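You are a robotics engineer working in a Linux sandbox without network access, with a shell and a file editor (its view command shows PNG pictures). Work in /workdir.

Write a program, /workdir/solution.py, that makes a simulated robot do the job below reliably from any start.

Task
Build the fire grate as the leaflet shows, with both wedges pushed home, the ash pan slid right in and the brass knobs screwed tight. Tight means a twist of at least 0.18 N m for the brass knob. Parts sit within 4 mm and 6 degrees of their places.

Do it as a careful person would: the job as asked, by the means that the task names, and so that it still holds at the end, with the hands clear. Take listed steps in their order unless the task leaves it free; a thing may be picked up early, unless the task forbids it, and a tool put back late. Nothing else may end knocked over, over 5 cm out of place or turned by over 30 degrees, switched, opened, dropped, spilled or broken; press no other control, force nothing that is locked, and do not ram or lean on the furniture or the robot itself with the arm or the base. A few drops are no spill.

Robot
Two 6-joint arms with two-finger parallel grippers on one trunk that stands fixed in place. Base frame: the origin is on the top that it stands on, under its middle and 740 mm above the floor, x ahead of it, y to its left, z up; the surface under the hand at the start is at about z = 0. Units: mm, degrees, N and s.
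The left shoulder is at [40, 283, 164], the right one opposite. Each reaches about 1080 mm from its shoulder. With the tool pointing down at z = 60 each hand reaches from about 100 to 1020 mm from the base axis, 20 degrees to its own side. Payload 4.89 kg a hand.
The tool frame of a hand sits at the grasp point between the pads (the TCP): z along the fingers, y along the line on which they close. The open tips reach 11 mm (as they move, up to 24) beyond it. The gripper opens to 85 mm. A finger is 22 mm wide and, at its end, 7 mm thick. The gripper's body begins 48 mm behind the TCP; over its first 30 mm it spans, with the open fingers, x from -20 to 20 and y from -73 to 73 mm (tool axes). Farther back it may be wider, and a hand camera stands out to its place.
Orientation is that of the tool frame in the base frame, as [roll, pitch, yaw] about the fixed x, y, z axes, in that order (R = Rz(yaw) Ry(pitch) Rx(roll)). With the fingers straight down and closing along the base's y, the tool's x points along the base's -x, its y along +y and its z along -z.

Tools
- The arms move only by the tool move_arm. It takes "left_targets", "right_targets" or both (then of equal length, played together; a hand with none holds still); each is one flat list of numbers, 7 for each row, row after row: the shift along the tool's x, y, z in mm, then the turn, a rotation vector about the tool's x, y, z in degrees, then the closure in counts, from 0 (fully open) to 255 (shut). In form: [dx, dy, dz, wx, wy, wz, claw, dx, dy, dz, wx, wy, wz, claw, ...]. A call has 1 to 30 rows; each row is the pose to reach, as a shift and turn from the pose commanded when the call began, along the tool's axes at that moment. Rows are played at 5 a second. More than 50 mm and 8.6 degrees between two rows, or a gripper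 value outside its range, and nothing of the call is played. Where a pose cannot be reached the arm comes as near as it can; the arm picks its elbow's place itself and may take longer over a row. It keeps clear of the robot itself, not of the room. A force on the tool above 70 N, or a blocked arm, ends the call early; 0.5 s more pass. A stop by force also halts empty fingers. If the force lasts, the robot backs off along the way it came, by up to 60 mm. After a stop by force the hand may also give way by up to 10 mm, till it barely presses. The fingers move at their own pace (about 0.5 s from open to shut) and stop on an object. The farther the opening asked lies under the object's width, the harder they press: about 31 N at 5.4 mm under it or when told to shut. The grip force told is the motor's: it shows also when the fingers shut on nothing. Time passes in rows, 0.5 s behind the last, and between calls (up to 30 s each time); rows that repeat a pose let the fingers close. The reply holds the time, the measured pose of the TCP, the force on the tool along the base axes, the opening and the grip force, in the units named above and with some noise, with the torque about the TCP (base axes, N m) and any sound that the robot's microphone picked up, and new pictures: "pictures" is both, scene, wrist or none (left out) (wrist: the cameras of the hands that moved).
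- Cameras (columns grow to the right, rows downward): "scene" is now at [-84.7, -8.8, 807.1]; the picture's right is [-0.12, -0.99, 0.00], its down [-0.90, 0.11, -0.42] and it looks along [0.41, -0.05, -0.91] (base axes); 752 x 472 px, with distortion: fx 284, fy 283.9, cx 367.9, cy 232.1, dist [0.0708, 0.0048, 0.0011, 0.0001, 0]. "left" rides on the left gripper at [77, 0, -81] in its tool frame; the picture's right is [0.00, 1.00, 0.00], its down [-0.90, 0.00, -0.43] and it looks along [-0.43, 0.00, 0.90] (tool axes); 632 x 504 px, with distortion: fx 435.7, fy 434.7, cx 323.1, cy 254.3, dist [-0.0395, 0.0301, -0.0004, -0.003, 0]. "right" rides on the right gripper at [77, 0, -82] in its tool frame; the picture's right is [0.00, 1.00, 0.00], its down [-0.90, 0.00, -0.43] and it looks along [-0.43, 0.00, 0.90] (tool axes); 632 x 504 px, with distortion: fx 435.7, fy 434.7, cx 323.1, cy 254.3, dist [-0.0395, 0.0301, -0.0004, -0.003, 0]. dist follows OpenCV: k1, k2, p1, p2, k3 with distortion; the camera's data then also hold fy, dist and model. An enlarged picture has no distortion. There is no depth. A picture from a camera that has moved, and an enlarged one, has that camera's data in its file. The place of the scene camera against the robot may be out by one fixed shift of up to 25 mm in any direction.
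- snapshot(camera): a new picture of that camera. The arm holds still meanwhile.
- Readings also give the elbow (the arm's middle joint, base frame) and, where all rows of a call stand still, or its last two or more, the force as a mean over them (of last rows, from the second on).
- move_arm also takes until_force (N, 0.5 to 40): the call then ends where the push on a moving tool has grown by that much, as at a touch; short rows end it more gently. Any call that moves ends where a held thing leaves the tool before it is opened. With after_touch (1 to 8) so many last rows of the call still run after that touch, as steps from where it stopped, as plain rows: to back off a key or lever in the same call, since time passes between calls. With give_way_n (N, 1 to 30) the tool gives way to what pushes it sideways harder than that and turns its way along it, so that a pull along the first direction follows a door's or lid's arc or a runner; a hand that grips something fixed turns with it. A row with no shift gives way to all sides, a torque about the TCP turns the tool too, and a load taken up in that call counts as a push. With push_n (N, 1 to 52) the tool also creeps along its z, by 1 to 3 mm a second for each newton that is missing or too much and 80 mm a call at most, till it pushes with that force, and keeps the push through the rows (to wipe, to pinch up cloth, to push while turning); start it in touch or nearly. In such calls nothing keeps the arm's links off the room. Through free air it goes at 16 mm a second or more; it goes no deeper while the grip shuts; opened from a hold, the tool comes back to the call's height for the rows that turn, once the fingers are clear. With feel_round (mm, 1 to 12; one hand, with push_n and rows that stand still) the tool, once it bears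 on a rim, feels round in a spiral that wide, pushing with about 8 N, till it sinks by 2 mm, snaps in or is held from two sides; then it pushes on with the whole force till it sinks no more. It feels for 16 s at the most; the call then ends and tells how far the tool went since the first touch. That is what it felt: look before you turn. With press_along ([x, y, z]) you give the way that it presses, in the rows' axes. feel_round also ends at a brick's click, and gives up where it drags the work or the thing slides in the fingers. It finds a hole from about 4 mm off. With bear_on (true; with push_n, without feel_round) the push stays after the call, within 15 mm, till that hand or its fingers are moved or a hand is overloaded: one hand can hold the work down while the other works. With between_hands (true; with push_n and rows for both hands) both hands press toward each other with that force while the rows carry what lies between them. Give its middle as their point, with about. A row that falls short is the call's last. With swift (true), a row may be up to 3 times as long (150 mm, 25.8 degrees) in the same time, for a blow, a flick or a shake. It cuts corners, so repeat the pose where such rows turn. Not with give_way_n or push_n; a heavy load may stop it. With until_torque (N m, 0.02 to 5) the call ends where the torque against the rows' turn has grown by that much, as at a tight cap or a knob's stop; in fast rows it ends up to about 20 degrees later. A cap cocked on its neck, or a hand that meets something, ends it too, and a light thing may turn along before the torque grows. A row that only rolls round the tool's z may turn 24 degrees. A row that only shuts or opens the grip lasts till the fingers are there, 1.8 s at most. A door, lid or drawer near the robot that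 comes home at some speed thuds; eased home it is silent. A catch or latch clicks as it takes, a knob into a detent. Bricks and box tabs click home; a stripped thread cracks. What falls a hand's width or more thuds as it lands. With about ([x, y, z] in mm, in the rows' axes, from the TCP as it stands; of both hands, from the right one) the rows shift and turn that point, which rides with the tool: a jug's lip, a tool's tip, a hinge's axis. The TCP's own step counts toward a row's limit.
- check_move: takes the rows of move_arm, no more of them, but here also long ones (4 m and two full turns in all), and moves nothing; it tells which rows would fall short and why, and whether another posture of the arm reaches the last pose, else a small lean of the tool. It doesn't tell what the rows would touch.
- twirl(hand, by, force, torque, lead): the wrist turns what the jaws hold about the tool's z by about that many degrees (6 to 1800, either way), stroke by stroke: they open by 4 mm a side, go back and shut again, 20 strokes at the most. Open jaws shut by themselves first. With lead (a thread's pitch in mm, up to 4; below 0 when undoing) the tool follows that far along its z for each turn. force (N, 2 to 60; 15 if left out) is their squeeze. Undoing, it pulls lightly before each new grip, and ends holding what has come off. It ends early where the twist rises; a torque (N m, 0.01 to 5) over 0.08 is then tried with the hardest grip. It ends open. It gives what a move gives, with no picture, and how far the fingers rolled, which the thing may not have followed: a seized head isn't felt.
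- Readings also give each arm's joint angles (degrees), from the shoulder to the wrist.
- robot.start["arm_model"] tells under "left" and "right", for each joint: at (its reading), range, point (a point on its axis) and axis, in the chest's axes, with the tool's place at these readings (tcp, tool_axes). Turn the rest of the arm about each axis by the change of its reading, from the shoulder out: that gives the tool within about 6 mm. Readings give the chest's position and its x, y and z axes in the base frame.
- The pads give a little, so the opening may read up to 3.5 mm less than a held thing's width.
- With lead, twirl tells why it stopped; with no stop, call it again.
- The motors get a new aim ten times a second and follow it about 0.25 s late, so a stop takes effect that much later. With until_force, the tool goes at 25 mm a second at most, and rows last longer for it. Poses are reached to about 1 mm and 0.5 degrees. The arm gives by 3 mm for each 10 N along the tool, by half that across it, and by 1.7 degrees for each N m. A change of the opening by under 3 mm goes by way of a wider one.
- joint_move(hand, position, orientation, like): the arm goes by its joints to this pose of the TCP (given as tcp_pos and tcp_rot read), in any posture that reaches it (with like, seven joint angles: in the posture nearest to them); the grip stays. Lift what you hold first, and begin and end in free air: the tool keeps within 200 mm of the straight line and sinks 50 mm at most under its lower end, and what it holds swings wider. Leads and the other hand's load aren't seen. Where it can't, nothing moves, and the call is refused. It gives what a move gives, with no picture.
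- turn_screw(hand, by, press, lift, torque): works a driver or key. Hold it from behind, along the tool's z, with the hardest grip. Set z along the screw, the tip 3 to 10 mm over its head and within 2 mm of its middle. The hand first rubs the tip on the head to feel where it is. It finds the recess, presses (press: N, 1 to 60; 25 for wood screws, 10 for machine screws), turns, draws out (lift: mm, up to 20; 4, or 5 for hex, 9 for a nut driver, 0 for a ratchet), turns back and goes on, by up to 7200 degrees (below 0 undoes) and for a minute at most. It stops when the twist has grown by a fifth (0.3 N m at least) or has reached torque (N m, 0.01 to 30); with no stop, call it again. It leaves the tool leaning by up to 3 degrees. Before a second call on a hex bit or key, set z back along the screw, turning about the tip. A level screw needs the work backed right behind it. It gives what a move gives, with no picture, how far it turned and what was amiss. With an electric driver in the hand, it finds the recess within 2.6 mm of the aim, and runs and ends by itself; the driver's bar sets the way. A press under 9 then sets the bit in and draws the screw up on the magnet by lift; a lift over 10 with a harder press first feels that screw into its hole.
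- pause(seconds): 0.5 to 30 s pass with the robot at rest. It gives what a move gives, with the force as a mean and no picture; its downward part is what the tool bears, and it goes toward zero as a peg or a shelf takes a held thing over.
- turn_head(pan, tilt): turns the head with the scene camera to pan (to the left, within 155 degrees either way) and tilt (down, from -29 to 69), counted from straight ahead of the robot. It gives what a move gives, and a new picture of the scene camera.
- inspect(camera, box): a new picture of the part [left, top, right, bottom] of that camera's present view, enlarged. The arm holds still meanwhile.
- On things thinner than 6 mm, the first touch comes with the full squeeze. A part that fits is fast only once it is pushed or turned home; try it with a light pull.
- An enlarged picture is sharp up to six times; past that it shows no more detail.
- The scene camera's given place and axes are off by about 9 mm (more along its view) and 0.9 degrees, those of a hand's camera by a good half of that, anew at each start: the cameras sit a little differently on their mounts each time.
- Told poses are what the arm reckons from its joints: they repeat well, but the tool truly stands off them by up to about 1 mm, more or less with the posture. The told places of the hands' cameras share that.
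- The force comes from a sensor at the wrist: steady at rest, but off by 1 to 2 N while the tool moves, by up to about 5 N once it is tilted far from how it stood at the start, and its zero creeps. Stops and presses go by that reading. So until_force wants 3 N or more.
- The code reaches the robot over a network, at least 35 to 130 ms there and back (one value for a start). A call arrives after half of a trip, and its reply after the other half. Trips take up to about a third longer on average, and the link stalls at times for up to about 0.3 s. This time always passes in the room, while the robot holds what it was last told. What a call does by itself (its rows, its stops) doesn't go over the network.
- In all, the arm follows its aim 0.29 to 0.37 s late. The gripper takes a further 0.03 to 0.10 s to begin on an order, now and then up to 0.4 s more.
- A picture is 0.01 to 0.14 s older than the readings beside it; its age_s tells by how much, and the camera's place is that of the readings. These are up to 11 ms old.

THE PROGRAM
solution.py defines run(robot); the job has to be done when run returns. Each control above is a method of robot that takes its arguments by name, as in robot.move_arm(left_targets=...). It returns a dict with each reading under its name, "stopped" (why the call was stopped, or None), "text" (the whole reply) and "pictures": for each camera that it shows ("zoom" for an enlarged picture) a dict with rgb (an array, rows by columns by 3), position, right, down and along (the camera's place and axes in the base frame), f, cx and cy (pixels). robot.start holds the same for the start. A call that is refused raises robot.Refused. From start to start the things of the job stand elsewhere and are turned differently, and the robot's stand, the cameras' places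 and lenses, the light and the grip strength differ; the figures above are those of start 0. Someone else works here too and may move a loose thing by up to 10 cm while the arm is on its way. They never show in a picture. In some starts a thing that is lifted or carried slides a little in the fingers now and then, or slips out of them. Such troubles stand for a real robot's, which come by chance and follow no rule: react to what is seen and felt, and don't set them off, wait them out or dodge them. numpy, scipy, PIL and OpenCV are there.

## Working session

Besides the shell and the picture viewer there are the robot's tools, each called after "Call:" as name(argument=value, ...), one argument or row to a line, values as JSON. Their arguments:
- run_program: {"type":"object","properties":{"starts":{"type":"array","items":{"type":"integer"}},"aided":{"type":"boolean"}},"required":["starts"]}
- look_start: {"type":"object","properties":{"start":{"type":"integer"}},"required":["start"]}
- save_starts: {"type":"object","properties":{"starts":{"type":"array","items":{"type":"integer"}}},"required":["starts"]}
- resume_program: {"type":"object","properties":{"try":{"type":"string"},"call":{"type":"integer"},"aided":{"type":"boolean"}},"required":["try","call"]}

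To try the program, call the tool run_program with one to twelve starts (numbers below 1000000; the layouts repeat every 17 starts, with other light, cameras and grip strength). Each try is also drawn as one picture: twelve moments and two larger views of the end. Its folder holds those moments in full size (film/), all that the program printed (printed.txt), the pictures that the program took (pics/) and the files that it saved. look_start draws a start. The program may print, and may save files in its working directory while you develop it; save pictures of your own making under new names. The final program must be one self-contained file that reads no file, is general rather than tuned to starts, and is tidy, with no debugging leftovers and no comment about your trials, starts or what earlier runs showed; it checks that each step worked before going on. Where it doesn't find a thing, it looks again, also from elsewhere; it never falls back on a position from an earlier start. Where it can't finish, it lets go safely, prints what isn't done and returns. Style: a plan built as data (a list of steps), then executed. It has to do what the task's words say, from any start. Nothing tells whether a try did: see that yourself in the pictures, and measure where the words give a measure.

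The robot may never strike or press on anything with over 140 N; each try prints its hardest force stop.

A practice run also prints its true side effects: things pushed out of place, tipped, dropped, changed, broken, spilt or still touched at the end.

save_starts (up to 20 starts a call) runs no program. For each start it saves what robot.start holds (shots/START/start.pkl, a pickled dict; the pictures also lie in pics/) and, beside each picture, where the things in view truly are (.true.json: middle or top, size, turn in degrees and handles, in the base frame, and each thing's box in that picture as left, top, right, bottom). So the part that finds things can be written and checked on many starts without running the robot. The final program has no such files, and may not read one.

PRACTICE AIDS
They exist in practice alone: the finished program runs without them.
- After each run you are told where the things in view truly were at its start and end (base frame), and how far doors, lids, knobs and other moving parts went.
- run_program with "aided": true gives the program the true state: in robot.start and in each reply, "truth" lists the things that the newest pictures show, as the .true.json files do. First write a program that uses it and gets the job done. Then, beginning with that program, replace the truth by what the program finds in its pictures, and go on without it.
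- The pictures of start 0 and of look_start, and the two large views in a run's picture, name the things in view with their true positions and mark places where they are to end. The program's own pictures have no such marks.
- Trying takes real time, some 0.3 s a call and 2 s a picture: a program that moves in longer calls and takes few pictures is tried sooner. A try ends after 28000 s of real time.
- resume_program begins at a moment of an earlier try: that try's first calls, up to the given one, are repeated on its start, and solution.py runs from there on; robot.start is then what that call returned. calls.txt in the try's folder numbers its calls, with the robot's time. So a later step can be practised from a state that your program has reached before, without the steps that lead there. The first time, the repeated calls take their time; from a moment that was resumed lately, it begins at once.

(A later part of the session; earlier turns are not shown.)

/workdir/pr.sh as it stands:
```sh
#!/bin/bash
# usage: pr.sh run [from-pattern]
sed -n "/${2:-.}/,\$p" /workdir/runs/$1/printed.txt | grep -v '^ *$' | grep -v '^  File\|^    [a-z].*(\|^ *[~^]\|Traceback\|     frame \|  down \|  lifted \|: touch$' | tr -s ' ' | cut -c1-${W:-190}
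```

```bash
cd /workdir && ./pr.sh 014_start12 | head -60; ls runs/014_start12; cat src/a_geom.py src/b_shape.py src/c_parts.py
```

```text
 look 135 0.94 [-0.6 -0.7 0. 0. 0. 0.8]
 hunt wedge 4858 [153, 141, 153, 93, 152, 152] [0.77, 0.73, 0.78, 0.56, 0.77, 0.77]
wedge [376.8 18.9 5.3] [-0.1 -1. 0. ]
 look 157 0.91 [-0.3 0.1 0. 0. 0. -0.3]
 [163] heard: thud
 hunt knob 5257 [96, 92, 94, 91, 91, 94] [0.62, 0.61, 0.61, 0.91]
knob [ 273.9 -179.9 12.4] [-0.7 -0.7 0.3]
 look 179 0.91 [ 1. -0.9 0. 0. 0. 0.7]
 [185] heard: thud
 hunt post 5929 [118, 150, 151, 149, 151, 142] [0.45, 0.88, 0.88, 0.88, 0.88, 0.63]
post [243.9 25. 9.3] [-0.5 -0.8 0.1]
 look 202 0.97 [-0. 0.1 0. 0. 0. 0.2]
 hunt bar 6939 [127, 128, 118, 107, 102, 118] [0.87, 0.87, 0.87, 0.87, 0.67, 0.87]
bar [285. 32. 38.9] [-0.4 0.8 0.3]
 look 224 0.97 [0.9 0.7 0. 0. 0. 0.9]
 hunt plain rail 7121 [144, 143, 145, 130, 98, 151] [0.89, 0.89, 0.88, 0.88, 0.68, 0.9]
plain rail [ 225.2 -231.3 14.6] [-0. 0. -1.]
 look 247 0.97 [ 1.1 -0.7 0. 0. 0. 0.5]
 hunt bar 7785 [157, 156, 153, 84, 142, 111] [0.89, 0.89, 0.89, 0.31, 0.89, 0.48]
bar [297.7 337.4 19.2] [-0. -0. 1.]
 look 270 0.96 [-0.8 1.6 0. 0. 0. 0.4]
 hunt wedge 6014 [164, 164, 164, 153, 133, 160] [0.92, 0.93, 0.93, 0.92, 0.63, 0.86]
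wedge [223.8 111.5 9.4] [0. 0. 1.]
 look 294 0.98 [0.6 0.1 0. 0. 0. 0.6]
 hunt keeper 7226 [127, 121, 127, 113, 94, 128] [0.91, 0.86, 0.91, 0.73, 0.55, 0.91]
keeper [430.6 33. 56. ] [ 0.3 0.4 -0.9]
 look 317 0.91 [1.8 0.6 0. 0. 0. 1.8]
 hunt knob 6749 [82, 84, 83, 84, 87, 84] [0.43, 0.35, 0.28, 0.4, 0.44, 0.25]
 look 339 0.96 [0.1 0.2 0. 0. 0. 0.1]
 hunt fireback 8400 [82, 154, 156, 68, 73, 81] [0.39, 0.93, 0.93, 0.36, 0.6, 0.31]
fireback [357. 350.1 16.9] [-0.2 -1. -0. ]
CHECKPOINT 0 bar 1 call 359 t 805.2 cpu 33
calls.txt
ck00.pkl
drop0.pkl
drop1.pkl
drop2.pkl
drop3.pkl
drop4.pkl
drop5.pkl
drop6.pkl
drop7.pkl
drop8.pkl
drop9.pkl
film
film.png
log.pkl
o0135_look.jpg
o0157_look.jpg
o0179_look.jpg
o0202_look.jpg
o0224_look.jpg
o0247_look.jpg
o0270_look.jpg
o0294_look.jpg
o0317_look.jpg
o0339_look.jpg
pics
printed.txt
solution.py
start.pkl
import math
from collections import namedtuple
from functools import cached_property, lru_cache
from itertools import product

import cv2
import numpy as np
from scipy.optimize import least_squares
from scipy.spatial import ConvexHull
from scipy.spatial.distance import cdist
from scipy.spatial.transform import Rotation

# ---------------------------------------------------------------------------
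# Poses (4 x 4 matrices, mm) and arm kinematics (degrees)
# ---------------------------------------------------------------------------

X, Y, Z = np.eye(3)
HANDS = ("left", "right")


def pose(p=(0, 0, 0), R=None):
    T = np.eye(4)
    T[:3, 3] = p
    if R is not None:
        T[:3, :3] = R
    return T


def shift(x=0.0, y=0.0, z=0.0):
    return pose((x, y, z))


def turn(axis, degrees):
    return pose(R=cv2.Rodrigues(np.asarray(axis, float) * math.radians(degrees))[0])


def flat(x, y, yaw, z=0.0):
    return shift(x, y, z) @ turn(Z, yaw)


def inv(T):
    return pose(-T[:3, :3].T @ T[:3, 3], T[:3, :3].T)


def carry(T, points):
    return np.asarray(points, float) @ T[:3, :3].T + T[:3, 3]


def twist(v):
    """The pose for a shift (mm) and a rotation vector (degrees)."""
    return pose(v[:3], cv2.Rodrigues(np.radians(np.asarray(v[3:6], float)))[0])


def untwist(T):
    return np.r_[T[:3, 3], Rotation.from_matrix(T[:3, :3]).as_rotvec(degrees=True)]


def gap(A, B):
    """Distance and angle between two poses."""
    v = untwist(inv(A) @ B)
    return np.linalg.norm(v[:3]), np.linalg.norm(v[3:])


def unit(v):
    return np.asarray(v, float) / np.linalg.norm(v)


def wrap(a):
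    return (a + 180.0) % 360.0 - 180.0


def heading(v):
    return math.degrees(math.atan2(v[1], v[0]))


DOWN = pose(R=np.diag([-1.0, 1.0, -1.0]))
MIRROR = np.diag([1.0, -1.0, 1.0, 1.0])
JOINT_LOW = np.array([-170.0, -95.0, 2.0, -66.0, -170.0, -175.0])
JOINT_HIGH = np.array([170.0, 112.0, 159.0, 273.0, 170.0, 175.0])
UPPER_ARM, FOREARM, WRIST_SIDE, WRIST_AHEAD, WRIST_TO_TCP = 425.0, 392.0, 134.0, 100.0, 242.0
# Base, shoulder, upper arm, elbow, forearm and the three wrist links: how many balls, and their radius.
LINKS = ((5, 68), (4, 63), (11, 58), (4, 63), (12, 48), (5, 46), (4, 46), (4, 44))
BALL_LINKS = np.repeat(np.arange(len(LINKS)), [count for count, _ in LINKS])
FIXED_BALLS = LINKS[0][0] + 1
BALL_RADII = np.array([LINKS[link][1] for link in BALL_LINKS], float)
BALL_WEIGHTS = np.vstack([np.linspace(*np.eye(9)[i:i + 2], count) for i, (count, _) in enumerate(LINKS)])


class Kinematics:
    """Elbow-up kinematics of one arm; the left arm is the right one mirrored."""

    def __init__(self, hand, root):
        self.root = np.asarray(root, float)
        self.mirror = MIRROR if hand == "left" else np.eye(4)

    def polar(self, T):
        """A tool pose as swing, reach, height, pitch, fifth and sixth joint; None if too near."""
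        L = self.mirror @ pose(-self.root) @ T @ self.mirror
        wrist = L[:3, 3] - WRIST_TO_TCP * L[:3, 2]
        square = wrist[0] ** 2 + wrist[1] ** 2 - WRIST_SIDE ** 2
        if square < 1.0:
            return None
        reach = math.sqrt(square)
        swing = wrap(heading(wrist) - heading((reach, WRIST_SIDE)))
        L = turn(Z, -swing) @ L
        z = L[:3, 2]
        pitch = heading((-z[2], -z[0]))
        fifth = 90.0 - math.degrees(math.asin(np.clip(z[1], -1, 1)))
        rest = turn(X, fifth - 90.0) @ turn(Y, -pitch) @ L
        return np.array([swing, reach, wrist[2], pitch, fifth, -heading(-rest[:3, 0])])

    def from_polar(self, c):
        swing, reach, height, pitch, fifth, sixth = c
        L = (turn(Z, swing) @ shift(reach, WRIST_SIDE, height) @ turn(Y, pitch) @ turn(X, 90.0 - fifth)
             @ turn(Z, -sixth) @ DOWN @ shift(z=WRIST_TO_TCP))
        return pose(self.root) @ self.mirror @ L @ self.mirror

    def joints(self, T):
        """The joint angles for a tool pose, or None if it is out of reach."""
        c = self.polar(T)
        if c is None:
            return None
        swing, reach, height, pitch, fifth, sixth = c
        a = reach - WRIST_AHEAD * math.cos(math.radians(pitch))
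        b = height + WRIST_AHEAD * math.sin(math.radians(pitch))
        cosine = (a * a + b * b - UPPER_ARM ** 2 - FOREARM ** 2) / (2 * UPPER_ARM * FOREARM)
        if abs(cosine) > 1:
            return None
        elbow = math.acos(cosine)
        shoulder = heading((b, a)) - heading((UPPER_ARM + FOREARM * cosine, FOREARM * math.sin(elbow)))
        elbow = math.degrees(elbow)
        q = np.array([swing, shoulder, elbow, shoulder + elbow - pitch, fifth, sixth])
        return q if np.all(q > JOINT_LOW) and np.all(q < JOINT_HIGH) else None

    def balls(self, q, T):
        """The links as a chain of balls (x, y, z, radius), in the order of LINKS."""
        shoulder, forearm = math.radians(q[1]), math.radians(q[1] + q[2])
        elbow = UPPER_ARM * np.array([math.sin(shoulder), 0, math.cos(shoulder)])
        wrist = elbow + FOREARM * np.array([math.sin(forearm), 0, math.cos(forearm)])
        knots = carry(pose(self.root) @ self.mirror @ turn(Z, q[0]),
                      [-150 * Z, 10 * Z, 160 * Y, elbow + 160 * Y, elbow + 20 * Y, wrist, wrist + 146 * Y])
        knots = np.r_[knots, carry(T, [-(WRIST_TO_TCP + 12) * Z, -150 * Z])]
        return np.c_[BALL_WEIGHTS @ knots, BALL_RADII]


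# ---------------------------------------------------------------------------
# Shapes: unions of convex solids, with sample points along their edges
# ---------------------------------------------------------------------------

def box(x0, x1, y0, y1, z0, z1):
    return np.array([(x, y, z) for x in (x0, x1) for y in (y0, y1) for z in (z0, z1)], float)


def stack(*levels):
    """A solid through centred rectangles, each given as (z, half length, half width)."""
    return np.array([(i * a, j * b, z) for z, a, b in levels for i in (-1, 1) for j in (-1, 1)], float)


def lathe(*levels, sides=24):
    """A round solid through circles, each given as (z, radius)."""
    angles = np.arange(sides) * 2 * math.pi / sides
    return np.array([(r * math.cos(a), r * math.sin(a), z) for z, r in levels for a in angles])


def plate(outline, half):
    """An outline in x and z, given a thickness along y."""
    return np.array([(x, y, z) for x, z in outline for y in (-half, half)], float)


def eye(radius, hole, corners, z0, z1):
    """A round boss with a regular hole that is 2 * hole across its flats."""
    step = 2 * math.pi / corners
    solids = []
    for k in range(corners):
        rim = [(radius, (k - 0.5 + i * corners / 24) * step) for i in range(24 // corners + 1)]
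        rim += [(hole / math.cos(step / 2), (k + i) * step) for i in (-0.5, 0.5)]
        solids.append(np.array([(r * math.cos(a), r * math.sin(a), z) for r, a in rim for z in (z0, z1)]))
    return solids


def moved(solids, x=0.0, y=0.0, z=0.0):
    return [s + (x, y, z) for s in solids]


def both_sides(solids, axis=0):
    return solids + [s * (1 - 2 * np.eye(3)[axis]) for s in solids]


BALL = lathe((-0.97, 0.4), (-0.4, 0.97), (0.4, 0.97), (0.97, 0.4), sides=8)


class Shape:
    def __init__(self, solids, spacing=3.0):
        self.solids = solids
        self.corners = np.vstack(solids)
        self.middle = (self.corners.min(0) + self.corners.max(0)) / 2
        self.half = self.corners.max(0) - self.middle
        self.radius = np.linalg.norm(self.corners - self.middle, axis=1).max()
        planes, samples = [], []
        for solid in solids:
            hull = ConvexHull(solid)
            planes.append(np.unique(hull.equations.round(5), axis=0))
            for face, neighbours in enumerate(hull.neighbors):
                for k, other in enumerate(neighbours):
                    n1, n2 = hull.equations[face, :3], hull.equations[other, :3]
                    if other > face and n1 @ n2 < 0.9995:
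                        a, b = solid[np.delete(hull.simplices[face], k)]
                        count = max(1, round(np.linalg.norm(b - a) / spacing))
                        samples += [(a + (b - a) * (i + 0.5) / count, unit(b - a), n1, n2) for i in range(count)]
        self.planes = np.vstack(planes)
        self.first_plane = np.cumsum([0] + [len(p) for p in planes[:-1]])
        p, tangent, n1, n2 = np.array(samples).transpose(1, 0, 2)
        cosine = np.sum(n1 * n2, 1, keepdims=True)
        open_air = np.ones(len(p), bool)
        for n, m in ((n1, n2), (n2, n1)):
            into_face = (cosine * n - m) / np.sqrt(1 - cosine ** 2)
            open_air &= self.distance(p + 0.2 * into_face + 0.05 * n) > 0
        self.points, self.tangents, self.n1, self.n2 = p[open_air], tangent[open_air], n1[open_air], n2[open_air]
        self.sharp = cosine[open_air, 0] < 0.85
        self.cloud = np.r_[self.points, self.corners]

    def distance(self, points):
        """Roughly how far points lie outside the shape; negative inside."""
        heights = points @ self.planes[:, :3].T + self.planes[:, 3]
        return np.maximum.reduceat(heights, self.first_plane, axis=1).min(1)

    def nearest(self, points, limit):
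        """The least distance to any of the points, if under the limit."""
        points = points[np.all(np.abs(points - self.middle) < self.half + limit, 1)]
        return min(limit, self.distance(points).min()) if len(points) else limit

    def hides(self, points, viewer, swell):
        """Which points the shape hides from a viewer; all in the shape's own axes."""
        rays = viewer - points
        along = np.clip(np.sum((self.middle - points) * rays, 1) / np.sum(rays * rays, 1), 0, 1)
        hidden = np.linalg.norm(points + along[:, None] * rays - self.middle, axis=1) < self.radius + 2 * abs(swell)
        if hidden.any():
            height = points[hidden] @ self.planes[:, :3].T + self.planes[:, 3] - swell
            rise = rays[hidden] @ self.planes[:, :3].T + 1e-9
            t = -height / rise
            enter = np.maximum.reduceat(np.where(rise < 0, t, 0), self.first_plane, axis=1).clip(0)
            leave = np.minimum.reduceat(np.where(rise > 0, t, 1), self.first_plane, axis=1).clip(None, 1)
            hidden[hidden] = ((enter < leave) & (leave < 1)).any(1)
        return hidden


# ---------------------------------------------------------------------------
# The kit. The frame's x runs across the grate and its y from front to back.
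# ---------------------------------------------------------------------------

SIDE, FRONT, SLOT, NOTCH = 122.0, -97.0, 93.0, 31.0


def frame_solids():
    lug = [stack((48, 5.8, 6.8), (65.2, 5.8, 6.8)), stack((77.2, 5.8, 6.8), (81, 5.8, 6.8), (87, 2.9, 3.5)),
           *both_sides([box(-5.8, 5.8, 3.4, 6.8, 65.2, 77.2)], 1)]
    cheek = np.array([(x, y, z) for x in (94.3, 113.8) for y, z in ((2, 40), (6.8, 40), (6.8, 82), (5, 82), (2, 75.5))])
    slot = [*both_sides([cheek], 1), box(94.3, 113.8, -6.8, 6.8, 34.4, 40),
            plate([(105.5, 40), (113.8, 40), (113.8, 81), (110, 81), (105.5, 72)], 2)]
    side = [box(109, 135.5, -90, 99.8, 0, 7.5), box(116.6, 127.5, -87, 86.3, 34.2, 48),
            box(114.3, 129.8, 86.3, 99.8, 7.5, 48), *moved(lug, SIDE), *moved(slot, y=SLOT),
            *moved(eye(13.3, 6.3, 4, 0, 55.8), SIDE, FRONT)]
    tooth = stack((47.8, 8.9, 4.8), (52, 8.9, 4.8), (56, 6.1, 4.8))
    bearer = [box(-116.6, 116.6, -4.8, 4.8, 34.6, 47.8)] + [tooth + X * (i - 3.5) * NOTCH for i in range(8)]
    return both_sides(side) + both_sides(moved(bearer, y=45), 1) + [box(-109, 109, 72.2, 79.8, 0.5, 8)]


def bar_solids():
    cuts = [[(54.6, 5), (52.8, 14.6)], [(65.7, 8.9), (60, 16.7)], [(73.1, 18.7), (64.7, 22.8)],
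            [(79.3, 37.3), (70.4, 39.9)]]
    half = [plate(a + b, 5.9) for a, b in zip(cuts, cuts[1:])]
    half.append(plate([(27.5, 0), (36.7, 0), (39.2, 2), (39.2, 5), (27.5, 5)], 5.9))
    return both_sides(half) + [stack((5, 54.6, 5.9), (14.6, 52.8, 5.9))]


def keeper_solids():
    end = [box(128.8, 141.6, -11.3, 11.3, 0, 8), *both_sides([box(115, 128.8, 7.8, 11.3, 0, 8)], 1)]
    return both_sides(end) + [box(-115, 115, -11.3, 11.3, 0, 8)]


def fireback_solids():
    half = [(103, 0), (105, 4), (105, 60.6), (101, 68.6), (93, 74.8), (75, 82.2), (55, 87.1), (35, 90), (12, 91.6)]
    return [plate(half + [(-x, z) for x, z in half], 1.4)]


def pan_solids():
    outer, inner = ([(97.6 * i + r * math.cos(a), 51.6 * j + r * math.sin(a))
                     for k, (i, j) in enumerate(((1, 1), (-1, 1), (-1, -1), (1, -1)))
                     for a in np.radians(90 * k + np.arange(0, 91, 30))] for r in (8, 6.5))
    section = (outer, 12), (outer, 23.8), (inner, 23.8), (inner, 0.3)
    walls = [np.array([(*ring[k], z) for k in (i - 1, i) for ring, z in section]) for i in range(len(outer))]
    return walls + [np.array([(*p, z) for p in inner for z in (0.3, 2)]), box(-6.7, 6.7, -96, -59, 10, 18.5),
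                    lathe((1, 10.8), (24.6, 10.8), (26.6, 8.3)) - 96 * Y]


def holder_solids(half_length, height):
    return [box(-half_length, half_length, -16, 16, 0, height), box(-half_length - 22, half_length + 22, -12, 12, 0, 3)]


SHAPES = {kind: Shape(solids, spacing) for kind, solids, spacing in (
    ("frame", frame_solids(), 3.0),
    ("bar", bar_solids(), 3.0),
    ("keeper", keeper_solids(), 3.0),
    ("wedge", [box(-6.8, 6.8, -6.7, 6.7, 0, 17.8), plate([(6.8, 0), (6.8, 12.4), (48.5, 6.6), (48.5, 0)], 2.6)], 1.5),
    ("fireback", fireback_solids(), 3.0),
    ("pan", pan_solids(), 4.0),
    ("post", [stack((0, 4, 4), (4, 5.8, 5.8), (104.2, 5.8, 5.8), (107.8, 4.3, 4.3)),
              lathe((54, 9), (58, 11.3), (61.8, 11.4)), lathe((107, 2.9), (128, 2.9), (129, 2.1), sides=16)], 2.0),
    ("plain rail", both_sides(moved(eye(13, 6.8, 4, 0, 12), SIDE)) + [box(-111, 111, -5.7, 5.7, 0.5, 11)], 3.0),
    ("twisted rail", both_sides(moved(eye(10.9, 3.7, 12, 0, 12), SIDE)) + [box(-113, 113, -4.6, 4.6, 1.4, 10.6)], 3.0),
    ("knob", [lathe((0, 8.9), (5.2, 8.9), (7.2, 6.9)),
              lathe(*[(20.4 - 14 * math.cos(a), 14 * math.sin(a)) for a in np.radians(np.arange(25, 180, 15))],
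                    sides=16)], 3.0),
    ("fireback holder", holder_solids(60, 31), 3.0),
    ("post holder", holder_solids(48, 30), 3.0),
    ("table", [box(-400, 400, -600, 600, -30, 0)], 20.0),
    ("leaflet", [plate([(-2, 0), (148, 265), (152, 0)], 210)], 10.0),
    ("mast", [lathe((0, 54), (80, 54), sides=12) - 5 * X, box(-120, 80, -28, 28, 76, 116),
              np.r_[lathe((100, 24), sides=8), lathe((750, 24), sides=8) - 200 * X]], 10.0),
)}


def finger_reach(opening):
    """How far the finger tips stand out beyond the TCP."""
    return math.sqrt(57.15 ** 2 - (opening / 2 - 5) ** 2) - 32.5


@lru_cache(maxsize=None)
def gripper_shape(opening):
    h, tip = opening / 2, finger_reach(opening)
    knuckle = max(h + 34, 67)
    sections = [(7.5, h, h + 13.5, tip - 33), (14.5, h, h + 32, tip - 43), (18, h / 2, h + 37, tip - 52),
                (21, 0, knuckle, -64), (21, 0, knuckle, -78), (21, 0, 38, -100)]
    link = np.array([(i * x, y, z) for x, y0, y1, z in sections for i in (-1, 1) for y in (y0, y1)])
    finger = [box(-11, 11, h, h + 6.5, tip - 37.5, tip), box(-7.5, 7.5, h, h + 13.5, tip - 37.5, tip - 6), link]
    body = [stack((-48, 21, 40), (-78, 30, 40), (-104, 38, 30)), lathe((-104, 39), (-142, 39), sides=8),
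            box(-56, -30, -22, 22, -126, -84), box(64, 102, -17, 17, -122, -80), box(30, 80, -17, 17, -142, -110)]
    return Shape(both_sides(finger, 1) + body, 12.0)


class Body:
    """Something with a pose, which may ride on another body."""

    def __init__(self, kind, local, on=None):
        self.kind, self.local, self.on = kind, local, on
        self.shape = SHAPES.get(kind)

    @property
    def T(self):
        return self.local if self.on is None else self.on.T @ self.local

    def put(self, T, on=None):
        self.local, self.on = T if on is None else inv(on.T) @ T, on

    @property
    def middle(self):
        return carry(self.T, self.shape.middle)

    @property
    def lowest(self):
        return carry(self.T, self.shape.corners)[:, 2].min()


def separation(a, b, limit):
    L = inv(a.T) @ b.T
    if np.linalg.norm(carry(L, b.shape.middle) - a.shape.middle) > a.shape.radius + b.shape.radius + limit:
        return limit
    return b.shape.nearest(carry(inv(L), a.shape.cloud), a.shape.nearest(carry(L, b.shape.cloud), limit))
```

```bash
cd /workdir && cat src/d_view.py src/e_find.py
```

```text
# ---------------------------------------------------------------------------
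# Pictures, and fitting bodies to their edges
# ---------------------------------------------------------------------------

DIRECTIONS = 8
UNSEEN = 255


def sample(image, uv):
    uv = np.asarray(uv, np.float32)
    return cv2.remap(image, uv[..., 0], uv[..., 1], cv2.INTER_LINEAR, borderMode=cv2.BORDER_REPLICATE)


def ramp(value, zero, one):
    return np.clip((value - zero) / (one - zero), 0, 1)


def thinned(count, most):
    return np.linspace(0, count - 1, min(count, most)).astype(int)


class View(Body):
    """An undistorted picture from a camera that sits at `mount` on a tool pose."""

    def __init__(self, picture, tool, mount, balls, grippers):
        super().__init__("view", np.eye(4))
        self.tool, self.mount, self.grippers = tool, mount, grippers
        self.focal = np.array([picture["f"], picture.get("fy", picture["f"])])
        self.centre = np.array([picture["cx"], picture["cy"]])
        self.K = np.array([[self.focal[0], 0, self.centre[0]], [0, self.focal[1], self.centre[1]], [0, 0, 1]])
        self.rgb = np.ascontiguousarray(picture["rgb"])
        self.size = self.rgb.shape[1::-1]
        self.clear = np.ones(self.rgb.shape[:2], np.uint8)
        if picture.get("dist") is not None:
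            maps = cv2.initUndistortRectifyMap(self.K, np.array(picture["dist"]), None, self.K, self.size, cv2.CV_32FC1)
            self.rgb = cv2.remap(self.rgb, *maps, cv2.INTER_CUBIC, borderMode=cv2.BORDER_REPLICATE)
            self.clear = cv2.remap(self.clear, *maps, cv2.INTER_NEAREST)
        cv2.rectangle(self.clear, (0, 0), (self.size[0] - 1, self.size[1] - 1), 0, 5)
        self.paint(self.clear, [ball[:3] + BALL * (ball[3] + 5) for ball in balls], np.eye(4), 0)

    @property
    def T(self):
        return self.tool @ self.mount.local @ self.local

    def pixels(self, local):
        return local[..., :2] / np.maximum(local[..., 2:], 5.0) * self.focal + self.centre

    def project(self, points):
        return self.pixels(carry(inv(self.T), points))

    def cells(self, uv):
        uv = np.clip(uv + 0.5, 0, np.subtract(self.size, 1)).astype(int)
        return uv[..., 1], uv[..., 0]

    def paint(self, mask, solids, T, value):
        L = inv(self.T) @ T
        for solid in solids:
            local = carry(L, solid)
            if local[:, 2].max() > 20:
                cv2.fillConvexPoly(mask, cv2.convexHull(self.pixels(local).round().astype(np.int32)), value)

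    @cached_property
    def image(self):
        """Smoothed, on a scale on which grain is about even."""
        return cv2.GaussianBlur(2 * np.sqrt(self.rgb.astype(np.float32) + 10), (0, 0), 0.8)

    @cached_property
    def grain(self):
        return max(0.12, float(np.median(np.linalg.norm(self.image[::3, 2::3] - self.image[::3, :-2:3], axis=2))))

    def edge_maps(self, wanted=True):
        """For each direction, how far each pixel is from a wanted edge that runs across it."""
        dx, dy = (cv2.Sobel(self.image, cv2.CV_32F, *order) * (10 / self.grain) for order in ((1, 0), (0, 1)))
        channel = np.hypot(dx, dy).argmax(2)[..., None]
        dx, dy = (np.take_along_axis(d, channel, 2)[..., 0] for d in (dx, dy))
        edges = wanted & (cv2.Canny(dx.astype(np.int16), dy.astype(np.int16), 100, 200, L2gradient=True) > 0)
        angle = np.arctan2(dy, dx)
        maps = np.array([cv2.distanceTransform(np.uint8(~(edges & (np.abs(np.sin(angle - a)) < 0.4))), cv2.DIST_L2, 3)
                         for a in np.arange(DIRECTIONS, dtype=np.float32) * math.pi / DIRECTIONS])
        return np.where(self.clear, maps.clip(0, UNSEEN - 1).round(), UNSEEN).astype(np.uint8)

    @cached_property
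    def all_edges(self):
        return self.edge_maps()

    def fitness(self, maps, R, t, points, tangents, tolerance):
        """For each of many poses of some edge points, how many of them lie near an edge that runs their way."""
        L = inv(self.T)
        rows = np.float32(self.K @ np.dstack([L[:3, :3] @ R, carry(L, t)]))
        probe = np.float32(np.c_[np.r_[points, points + tangents], np.ones(2 * len(points))])
        u, v, depth = (rows[:, k] @ probe.T for k in range(3))
        depth = np.maximum(depth, 20)
        (u, ahead_u), (v, ahead_v), (depth, _) = (np.split(a, 2, axis=1) for a in (u / depth, v / depth, depth))
        direction = np.rint(np.arctan2(u - ahead_u, ahead_v - v) * (DIRECTIONS / math.pi)).astype(int) % DIRECTIONS
        column, row = ((a + 0.5).clip(0, most - 1).astype(int) for a, most in zip((u, v), self.size))
        distance, width = maps[direction, row, column], 1 + float(tolerance * self.focal[0]) / depth
        return np.where(distance == UNSEEN, 0.35, np.exp(-(distance / width) ** 2)).sum(1)

    def nearest_edges(self, uv, normal, reach):
        """For each point, the offset in pixels to the likeliest edge along its normal, and a weight up to 1."""
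        line = uv[:, None] + np.arange(-reach - 2, reach + 3)[None, :, None] * normal[:, None]
        side = normal[:, None, ::-1] * (1.5, -1.5)
        profile = sum(sample(self.image, line + k * side) for k in (-1, 0, 1)) / 3
        strength = np.linalg.norm(profile[:, 2:] - profile[:, :-2], axis=2)
        before, here, after = strength[:, :-2], strength[:, 1:-1], strength[:, 2:]
        offsets = np.arange(-reach, reach + 1)
        merit = np.where((here >= before) & (here > after), here, 0) * np.exp(-(offsets / reach) ** 2)
        best = np.arange(len(uv)), merit.argmax(1)
        a, b, c = before[best], here[best], after[best]
        offset = offsets[best[1]] + np.clip((c - a) / (2 * np.maximum(2 * b - a - c, 1e-6)), -0.5, 0.5)
        return offset, np.where(merit[best] > 0, ramp(b, 2.5 * self.grain, 2.5 * self.grain + 2), 0)


class Sight:
    """The edge points of one body that nothing hides in one view."""

    def __init__(self, view, body, screens=(), most=400):
        self.view, self.body, shape = view, body, body.shape
        viewer = carry(inv(body.T), view.T[:3, 3])
        front1, front2 = (np.sum((viewer - shape.points) * n, 1) > 0 for n in (shape.n1, shape.n2))
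        i = np.flatnonzero((front1 != front2) | (front1 & shape.sharp))
        i = i[np.all(np.abs(view.project(carry(body.T, shape.points[i])) / view.size - 0.5) < 0.6, 1)]
        i = i[thinned(len(i), 2 * most)]
        i = i[~shape.hides(shape.points[i] + 0.1 * (shape.n1[i] + shape.n2[i]), viewer, 0.0)]
        for other in [*screens, *view.grippers]:
            if other is not body and len(i):
                L = inv(other.T) @ body.T
                swell = 1.5 if other.kind == "gripper" else 0.3
                i = i[~other.shape.hides(carry(L, shape.points[i]), carry(L, viewer), swell)]
        self.points, self.tangents = shape.points[i], shape.tangents[i]
        beside = self.points + 0.1 * (shape.n1[i] + shape.n2[i])
        self.outline = (front1 != front2)[i] & ~shape.hides(beside, 2 * beside - viewer, 0.0)

    @property
    def L(self):
        return inv(self.view.T) @ self.body.T

    def project(self):
        """Pixels, their normals, pixels per mm, and which points can be used."""
        L = self.L
        local = carry(L, self.points)
        uv = self.view.pixels(local)
        along = self.view.pixels(local + self.tangents @ L[:3, :3].T) - uv
        length = np.linalg.norm(along, axis=1) + 1e-9
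        scale = self.view.focal[0] / np.maximum(local[:, 2], 20)
        usable = (self.view.clear[self.view.cells(uv)] > 0) & (local[:, 2] > 20) & (length > 0.3 * scale)
        return uv, along[:, ::-1] * (1, -1) / length[:, None], np.median(scale), usable

    def matches(self):
        """How many outline points lie on an edge of the picture, and how many could."""
        uv, normal, scale, usable = self.project()
        usable &= self.outline
        offset, weight = self.view.nearest_edges(uv, normal, round(1.5 + scale))
        return np.sum(usable & (weight > 0.15) & (np.abs(offset) < 0.8 + 0.7 * scale)), usable.sum()


def sights_of(views, bodies, screens=()):
    sights = [Sight(view, body, screens) for view in views for body in bodies]
    return [s for s in sights if s.outline.sum() >= 5]


def support(sights):
    """The share of the outline that the pictures bear out."""
    hits, total = np.sum([(0, 4)] + [s.matches() for s in sights], 0)
    return float(hits / total)


class Slack:
    """Lets a body's pose vary along and about the given axes (a pose in the body's own axes)."""

    def __init__(self, body, amounts, axes=np.eye(4)):
        self.body, self.amounts = body, np.asarray(amounts, float)
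        self.before, self.after = body.local @ axes, inv(axes)

    def apply(self, x):
        self.body.local = self.before @ twist(x * self.amounts) @ self.after


def sliding(body, mm, degrees):
    """Slack for a body that stands on something level."""
    return Slack(body, (mm, mm, 0, 0, 0, degrees), inv(body.T) @ pose(body.middle))


def floating(body, mm, degrees):
    """Slack in every direction."""
    return Slack(body, np.repeat([mm, degrees], 3), pose(body.shape.middle))


def adjust(sights, slacks, reaches=(2.5, 1.5, 1.0, 0.8)):
    """Least-squares fit to the edges that lie within each reach (mm); slack amounts are standard deviations."""
    x = np.zeros((len(slacks), 6))
    free = [(i, k) for i, slack in enumerate(slacks) for k in np.flatnonzero(slack.amounts)]
    where = tuple(np.transpose(free))
    for reach in reaches:
        nudged = []
        for i, k in free:
            slacks[i].apply(x[i] + 0.01 * np.eye(6)[k])
            nudged.append([s.L for s in sights])
            slacks[i].apply(x[i])
        H, g = np.eye(len(free)), -x[where]
        for s, poses in zip(sights, zip(*nudged)):
            uv, normal, scale, usable = s.project()
            offset, weight = s.view.nearest_edges(uv, normal, max(2, round(reach * scale)))
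            weight *= usable * np.where(s.outline, 1, 0.4) / (1 + (offset / (0.4 * reach * scale + 0.3)) ** 2) ** 2
            weight /= 1 + (0.4 * scale) ** 2
            J, L = np.zeros((len(free), len(uv))), s.L
            for row, other in zip(J, poses):
                if not np.array_equal(other, L):
                    row[:] = 100 * np.sum((s.view.pixels(carry(other, s.points)) - uv) * normal, 1)
            H += (J * weight) @ J.T
            g += J @ (weight * offset)
        x[where] += np.linalg.solve(H, g)
        for slack, value in zip(slacks, x):
            slack.apply(value)


def scan(sights, slack, tolerance, count=600):
    """Random coarse-to-fine search within a slack, for when a body is too far off for `adjust`."""
    rng, axes, probes = np.random.default_rng(0), slack.body.T @ inv(slack.after), []
    for s in sights:
        i, L = np.flatnonzero(s.outline), inv(axes) @ s.body.T
        i = i[thinned(len(i), 90)]
        probes.append((s.view, carry(L, s.points[i]), s.tangents[i] @ L[:3, :3].T))

    def merit(x):
        v = x * slack.amounts
        R, t = axes[:3, :3] @ Rotation.from_rotvec(v[:, 3:], degrees=True).as_matrix(), carry(axes, v[:, :3])
        total = sum(view.fitness(view.all_edges, R, t, *probe, tolerance) for view, *probe in probes)
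        return (total + 1) * (1 - 0.01 * np.sum(x * x, 1))

    x = rng.uniform(-1, 1, (count, 6)) * (slack.amounts > 0)
    x[0] = 0
    travel = slack.amounts * np.repeat([1, math.radians(slack.body.shape.radius)], 3)
    while True:
        scores = np.concatenate([merit(chunk) for chunk in np.array_split(x, len(x) // 2000 + 1)])
        best = x[np.argsort(-scores)[:15]]
        if tolerance < 0.8:
            return slack.apply(best[0])
        spread = np.minimum(0.5, 0.7 * tolerance / (travel + 1e-9)) * (travel > 0)
        x = np.r_[best, (np.repeat(best, 20, 0) + rng.normal(size=(300, 6)) * spread).clip(-1, 1)]
        tolerance *= 0.6


def settle(sights, slack):
    """Fits within a slack while each view may be off a little. Returns the support."""
    views = dict.fromkeys(s.view for s in sights)
    shifts = [Slack(view, np.r_[1, 1, 0, 0, 0, 0] * math.dist(view.T[:3, 3], slack.body.middle) / 350) for view in views]
    adjust(sights, [slack, *shifts], (3.5, 2.5, 1.5, 1.0))
    share = support(sights)
    for each in shifts:
        each.apply(np.zeros(6))
    return share


def calibrate(views, frame):
    """Finds where the cameras sit on their mounts, and the frame, from views of it. Returns the poorest support."""
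    marks, seen = box(-SIDE, SIDE, FRONT, SLOT, 0, 80), []
    for view in views:
        double = Body("frame", frame.T)
        scan(sights_of([view], [double]), Slack(double, (60, 60, 25, 0, 0, 5)), 7, 12000)
        adjust(sights_of([view], [double]), [Slack(double, (5, 5, 10, 1, 1, 2))], (5, 4, 3, 2, 1.5))
        seen.append(carry(inv(view.T) @ double.T, marks))
    slacks = [sliding(frame, 40, 5)] + [Slack(m, (12, 12, 12, 1, 1, 1)) for m in dict.fromkeys(v.mount for v in views)]

    def misfit(x):
        for slack, value in zip(slacks, x.reshape(-1, 6)):
            slack.apply(value)
        return np.r_[x, np.ravel([carry(v.T, p) - carry(frame.T, marks) for v, p in zip(views, seen)])]

    misfit(least_squares(misfit, np.zeros(6 * len(slacks)), loss="soft_l1").x)
    slacks = [Slack(s.body, s.amounts / 2) for s in slacks] + [Slack(v, (0.3, 0.3, 0.3, 0, 0, 0.03)) for v in views]
    adjust(sights_of(views, [frame]), slacks, (3, 2, 1.5, 1, 0.8))
    return min(support(sights_of([view], [frame])) for view in views)


# ---------------------------------------------------------------------------
# Finding things on the table
# ---------------------------------------------------------------------------

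BORNE_OUT, CERTAIN = 0.6, 0.78
CELL = 2.0
CHART_SIZE = (396, 596)
CARGO = {"fireback holder": [("fireback", shift(z=8))], "post holder": [("post", shift(x, 0, 4)) for x in (-29, 29)]}
SIDES_UP = [turn(X, 0), turn(X, 90), turn(X, -90), turn(Y, -90), turn(Y, 90), turn(X, 180)]


def with_cargo(body):
    return [body] + [Body(kind, local, body) for kind, local in CARGO.get(body.kind, ())]


def spread_out(points, count):
    chosen, distance = [], np.full(len(points), np.inf)
    while len(chosen) < min(count, len(points)):
        chosen.append(points[distance.argmax()])
        distance = np.minimum(distance, np.linalg.norm(points - chosen[-1], axis=1))
    return np.array(chosen)


@lru_cache(maxsize=None)
def stencil(kind):
    """For a thing that stands upright: its pose, points on its top, and points on the table around it."""
    group = with_cargo(Body(kind, np.eye(4)))
    corners = np.vstack([carry(b.T, b.shape.corners) for b in group])
    step = 1.0 + 0.012 * group[0].shape.radius
    axes = [np.arange(low, high, step) for low, high in zip(corners.min(0) - (9, 9, 0), corners.max(0) + 9)]
    grid = np.stack(np.meshgrid(*axes[:2], [0.0], indexing="ij"), -1)[:, :, 0]
    for z in np.arange(corners[:, 2].max() - 0.5, 0, -1.5):
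        for body in group:
            bare = np.nonzero(grid[..., 2] == 0)
            grid[(*bare, 2)] = z * (body.shape.distance(carry(inv(body.T), grid[bare] + z * Z)) < step / 4)
    covered = grid[..., 2] > 0
    inward, outward = (step * cv2.distanceTransform(np.uint8(m), cv2.DIST_L2, 3) for m in (covered, ~covered))
    top = spread_out(grid[np.abs(inward - 5) < 3.1], 50)
    grid[..., 2] = cv2.dilate(grid[..., 2], np.ones((2 * round(8 / step) + 1,) * 2))
    around = spread_out(grid[np.abs(outward - 6.5) < 1.7], 50)
    centre = np.r_[top[np.linalg.norm(top - top.mean(0), axis=1).argmin(), :2], 0]
    return pose(-centre), top - centre, around - centre


def overlap(body, others):
    points = carry(body.T, body.shape.points[::3])
    return any(np.mean(other.shape.distance(carry(inv(other.T), points)) < 1.0) > 0.12 for other in others)


def refit(views, group, screens, mm, degrees):
    """Fits the first body of a group, which carries the others, where it stands. Returns the support."""
    scan(sights_of(views, group, screens), sliding(group[0], mm, degrees), 2.5)
    return settle(sights_of(views, group, screens), sliding(group[0], 3, 5))


class Chart:
    """Where, by several views, something other than the bare table or a known body is seen."""

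    def __init__(self, views, table, known):
        self.views, self.known, self.maps = views, list(known), []
        self.T = table.T @ shift(*-np.multiply(CHART_SIZE, CELL / 2))
        for view in views:
            free = self.uncovered(view, self.known)
            if free.sum() > 500:
                light = np.log(self.from_above(view, view.image ** 2 / 4 - 8) + 1e-3)
                hue, level = light[..., ::2] - light[..., 1:2], light[..., 1]
                odd_hue = np.linalg.norm(hue - np.median(hue[free], 0), axis=2)
                table_level = np.minimum(np.where(free, level, 0), np.percentile(level[free], 90))
                table_level = cv2.morphologyEx(np.float32(table_level), cv2.MORPH_CLOSE, np.ones((21, 21)))
                thing = np.maximum(ramp(odd_hue, 0.05, 0.12), ramp(table_level - level, 0.25, 0.6))
                self.maps.append((view, np.float32(np.dstack([thing * free, free]))))

    def from_above(self, view, image):
        L = (inv(view.T) @ self.T)[:3, [0, 1, 3]] * (CELL, CELL, 1)
        return cv2.warpPerspective(image, view.K @ L, CHART_SIZE, flags=cv2.INTER_LINEAR | cv2.WARP_INVERSE_MAP)

    def uncovered(self, view, bodies):
        mask = view.clear.copy()
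        for body in [*bodies, *view.grippers]:
            view.paint(mask, body.shape.solids, body.T, 0)
        return self.from_above(view, cv2.erode(mask, np.ones((5, 5)))) > 0

    def layer(self, z):
        """For each cell at a height, the share of views that see something along it."""
        total = np.zeros((*CHART_SIZE[::-1], 2), np.float32)
        for view, chart in self.maps:
            x, y, height = carry(inv(self.T), view.T[:3, 3])
            k = max(0.05, 1 - z / height)
            total += cv2.warpAffine(chart, np.array([[k, 0, (1 - k) * x / CELL], [0, k, (1 - k) * y / CELL]]), CHART_SIZE)
        return np.pad((total[..., 0] + 0.04) / (total[..., 1] + 0.1), 120, constant_values=0.4)

    def guesses(self, kind, count):
        """The poses at which a thing's stencil suits the chart best, with their scores."""
        layer = lru_cache(maxsize=None)(self.layer)
        rest, top, around = stencil(kind)
        width, points, found = layer(0).shape[1], np.r_[top, around], []
        weights = np.r_[np.full(len(top), 1 / len(top)), np.full(len(around), -0.7 / len(around))]
        heights = 5 * np.rint(points[:, 2] / 5)
        anchors = np.flatnonzero(layer(heights[np.abs(top[:, :2]).sum(1).argmin()]) > 0.45)
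        best, best_yaw = np.zeros(len(anchors)), np.zeros(len(anchors))
        for yaw in np.arange(0, 360, 450 / SHAPES[kind].radius):
            offsets = np.rint(carry(turn(Z, yaw), points)[:, :2] / CELL).astype(int) @ (1, width)
            score = sum(w * layer(z).take(anchors + o) for w, z, o in zip(weights, heights, offsets))
            best_yaw[score > best] = yaw
            best = np.maximum(best, score)
        places = CELL * (np.c_[anchors % width, anchors // width] - 120)
        while len(found) < count and best.max(initial=0) > 0.35:
            i = best.argmax()
            found.append((float(best[i]), self.T @ flat(*places[i], best_yaw[i]) @ rest))
            best[np.linalg.norm(places - places[i], axis=1) < 20] = 0
        return found

    def find(self, kind, wanted):
        """Up to `wanted` things of a kind that are not yet known, each followed by what it carries."""
        trials, sure = [], {}
        for score, T in self.guesses(kind, 6 * wanted + 6):
            group = with_cargo(Body(kind, T))
            better = [body for body in sure if sure[body] > score + 0.12]
            if len(better) < wanted and len(trials) < 3 * wanted + 6 and not overlap(group[0], self.known + better):
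                share = refit(self.views, group, self.known + group, 8, 12)
                trials.append((share + score / 2, share, group))
                if share > CERTAIN and not overlap(group[0], sure):
                    sure[group[0]] = score
        found = []
        for merit, share, group in sorted(trials, key=lambda trial: -trial[0]):
            if share > BORNE_OUT and len(found) < wanted and not overlap(group[0], self.known):
                found.append(group)
                self.known += group
        print('   find', kind, [(round(s, 2), round(2 * (m - s), 2)) for m, s, g in trials if g in found], 'not', max([(round(s, 2), round(2 * (m - s), 2)) for m, s, g in trials if not overlap(g[0], self.known)], default=0))  #DBG
        for view, chart in self.maps:
            chart *= self.uncovered(view, sum(found, []))[..., None]
        return sum(found, [])


class Clues:
    """The edges in some views that no known body explains, and the points in space at which they meet."""

    def __init__(self, views, table, known):
        self.views, self.known = views, list(known)
        self.maps = [view.edge_maps(self.unexplained(view, table)) for view in views]
        grid = carry(table.T, np.mgrid[-396:400:8, -596:600:8, 6:150:10].reshape(3, -1).T)
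        near, seen = np.zeros((2, len(grid)))
        for view, maps in zip(views, self.maps):
            local = carry(inv(view.T), grid)
            distance = maps.min(0)[view.cells(view.pixels(local))]
            seen += distance < UNSEEN
            near += (distance < UNSEEN) & (distance * local[:, 2] < 6 * view.focal[0])
        share = near / (seen + 1)
        self.points, self.weights = grid[share >= 0.5], share[share >= 0.5] ** 8

    def unexplained(self, view, table):
        mask = np.zeros_like(view.clear)
        view.paint(mask, [box(x, x + 99, y, y + 99, 0, 0) for x in range(-396, 396, 99) for y in range(-594, 594, 99)],
                   table.T, 1)
        for body in [*view.grippers, *(body for body in self.known if body.kind in ("mast", "leaflet"))]:
            view.paint(mask, body.shape.solids, body.T, 0)
        mask = cv2.erode(mask & view.clear, np.ones((9, 9)))
        for body in self.known:
            sight = Sight(view, body, self.known, most=3000)
            ends = [view.pixels(carry(sight.L, sight.points + mm * sight.tangents)) for mm in (-2, 2)]
            if len(sight.points):
                cv2.polylines(mask, np.stack(ends, 1).round().astype(np.int32), False, 0, 5)
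        return mask > 0

    def spots(self, count):
        """The places at which most is unexplained."""
        weights, found = self.weights.copy(), []
        centres = self.points[np.argsort(-weights)[:3000:6]]
        around = cdist(centres, self.points)
        while len(found) < count and weights.any():
            best = ((around < 40) @ weights).argmax()
            found.append(centres[best])
            weights[around[best] < 160] = 0
        return found

    def guess(self, shape, side_up, rng, count=12000):
        """The pose with about that side up in which a shape explains the clues best, after its score."""
        probe = cdist(spread_out(shape.points, 40), shape.points).argmin(1)
        points, tangents = shape.points[probe] - shape.middle, shape.tangents[probe]

        def lowest(R):
            return (R[:, 2] @ points.T).min(1)

        def merit(R, t, tolerance):
            t[:, 2] = np.maximum(t[:, 2], -lowest(R))
            return sum(view.fitness(maps, R, t, points, tangents, tolerance) for view, maps in zip(self.views, self.maps))

        tilts = rng.normal(size=(count, 2)) * rng.choice([2, 12, 25], (count, 1))
        R = Rotation.from_euler("xyz", np.c_[tilts, rng.uniform(0, 360, count)], degrees=True).as_matrix() @ side_up[:3, :3]
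        t = rng.choice(self.points, count, p=self.weights / self.weights.sum())
        t -= np.einsum("nij,nj->ni", R, rng.choice(points, count))
        t[::2, 2] = 0
        scores = np.concatenate([merit(R[i:i + 1000], t[i:i + 1000], 8) for i in range(0, count, 1000)])
        for keep, tolerance in ((80, 7), (60, 6), (40, 5), (30, 4), (20, 3), (10, 2.5), (5, 2), (3, 2)):
            best = np.repeat(np.argsort(-scores)[:keep], 1200 // keep)
            steps = rng.normal(size=(keep, 1200 // keep, 6)) * tolerance * rng.uniform(0.2, 0.9, (keep, 1200 // keep, 1))
            steps[:, 0] = 0
            steps = steps.reshape(-1, 6) / np.r_[1, 1, 1, np.sqrt(shape.half @ shape.half - shape.half ** 2)]
            R, t = R[best] @ Rotation.from_rotvec(steps[:, 3:]).as_matrix(), t[best] + steps[:, :3]
            scores = merit(R, t, tolerance).reshape(keep, -1)
            scores = np.where(scores == scores.max(1, keepdims=True), scores, 0).ravel()
        return scores.max(), pose(t[scores.argmax()], R[scores.argmax()]) @ pose(-shape.middle)

    def find(self, kind):
        """A thing of that kind in any pose, or None."""
        rng, trials = np.random.default_rng(0), []
        guesses = [self.guess(SHAPES[kind], side_up, rng) for side_up in SIDES_UP if len(self.points)]
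        for score, T in guesses:
            body = Body(kind, T)
            scan(sights_of(self.views, [body], self.known), floating(body, 3, 250 / body.shape.radius), 2)
            for _ in range(2):
                sights = sights_of(self.views, [body], self.known)
                share = settle(sights, floating(body, 3, 10))
            if body.lowest > -4 and all(separation(body, other, 0) > -4 for other in self.known):
                trials.append((share * math.sqrt(score), share, body))
        print('   hunt', kind, len(self.points), [round(g[0]) for g in guesses], [round(t[1], 2) for t in trials])  #DBG
        _, share, body = max(trials, key=lambda trial: trial[0], default=(0, 0, None))
        return body if share > BORNE_OUT else None
```

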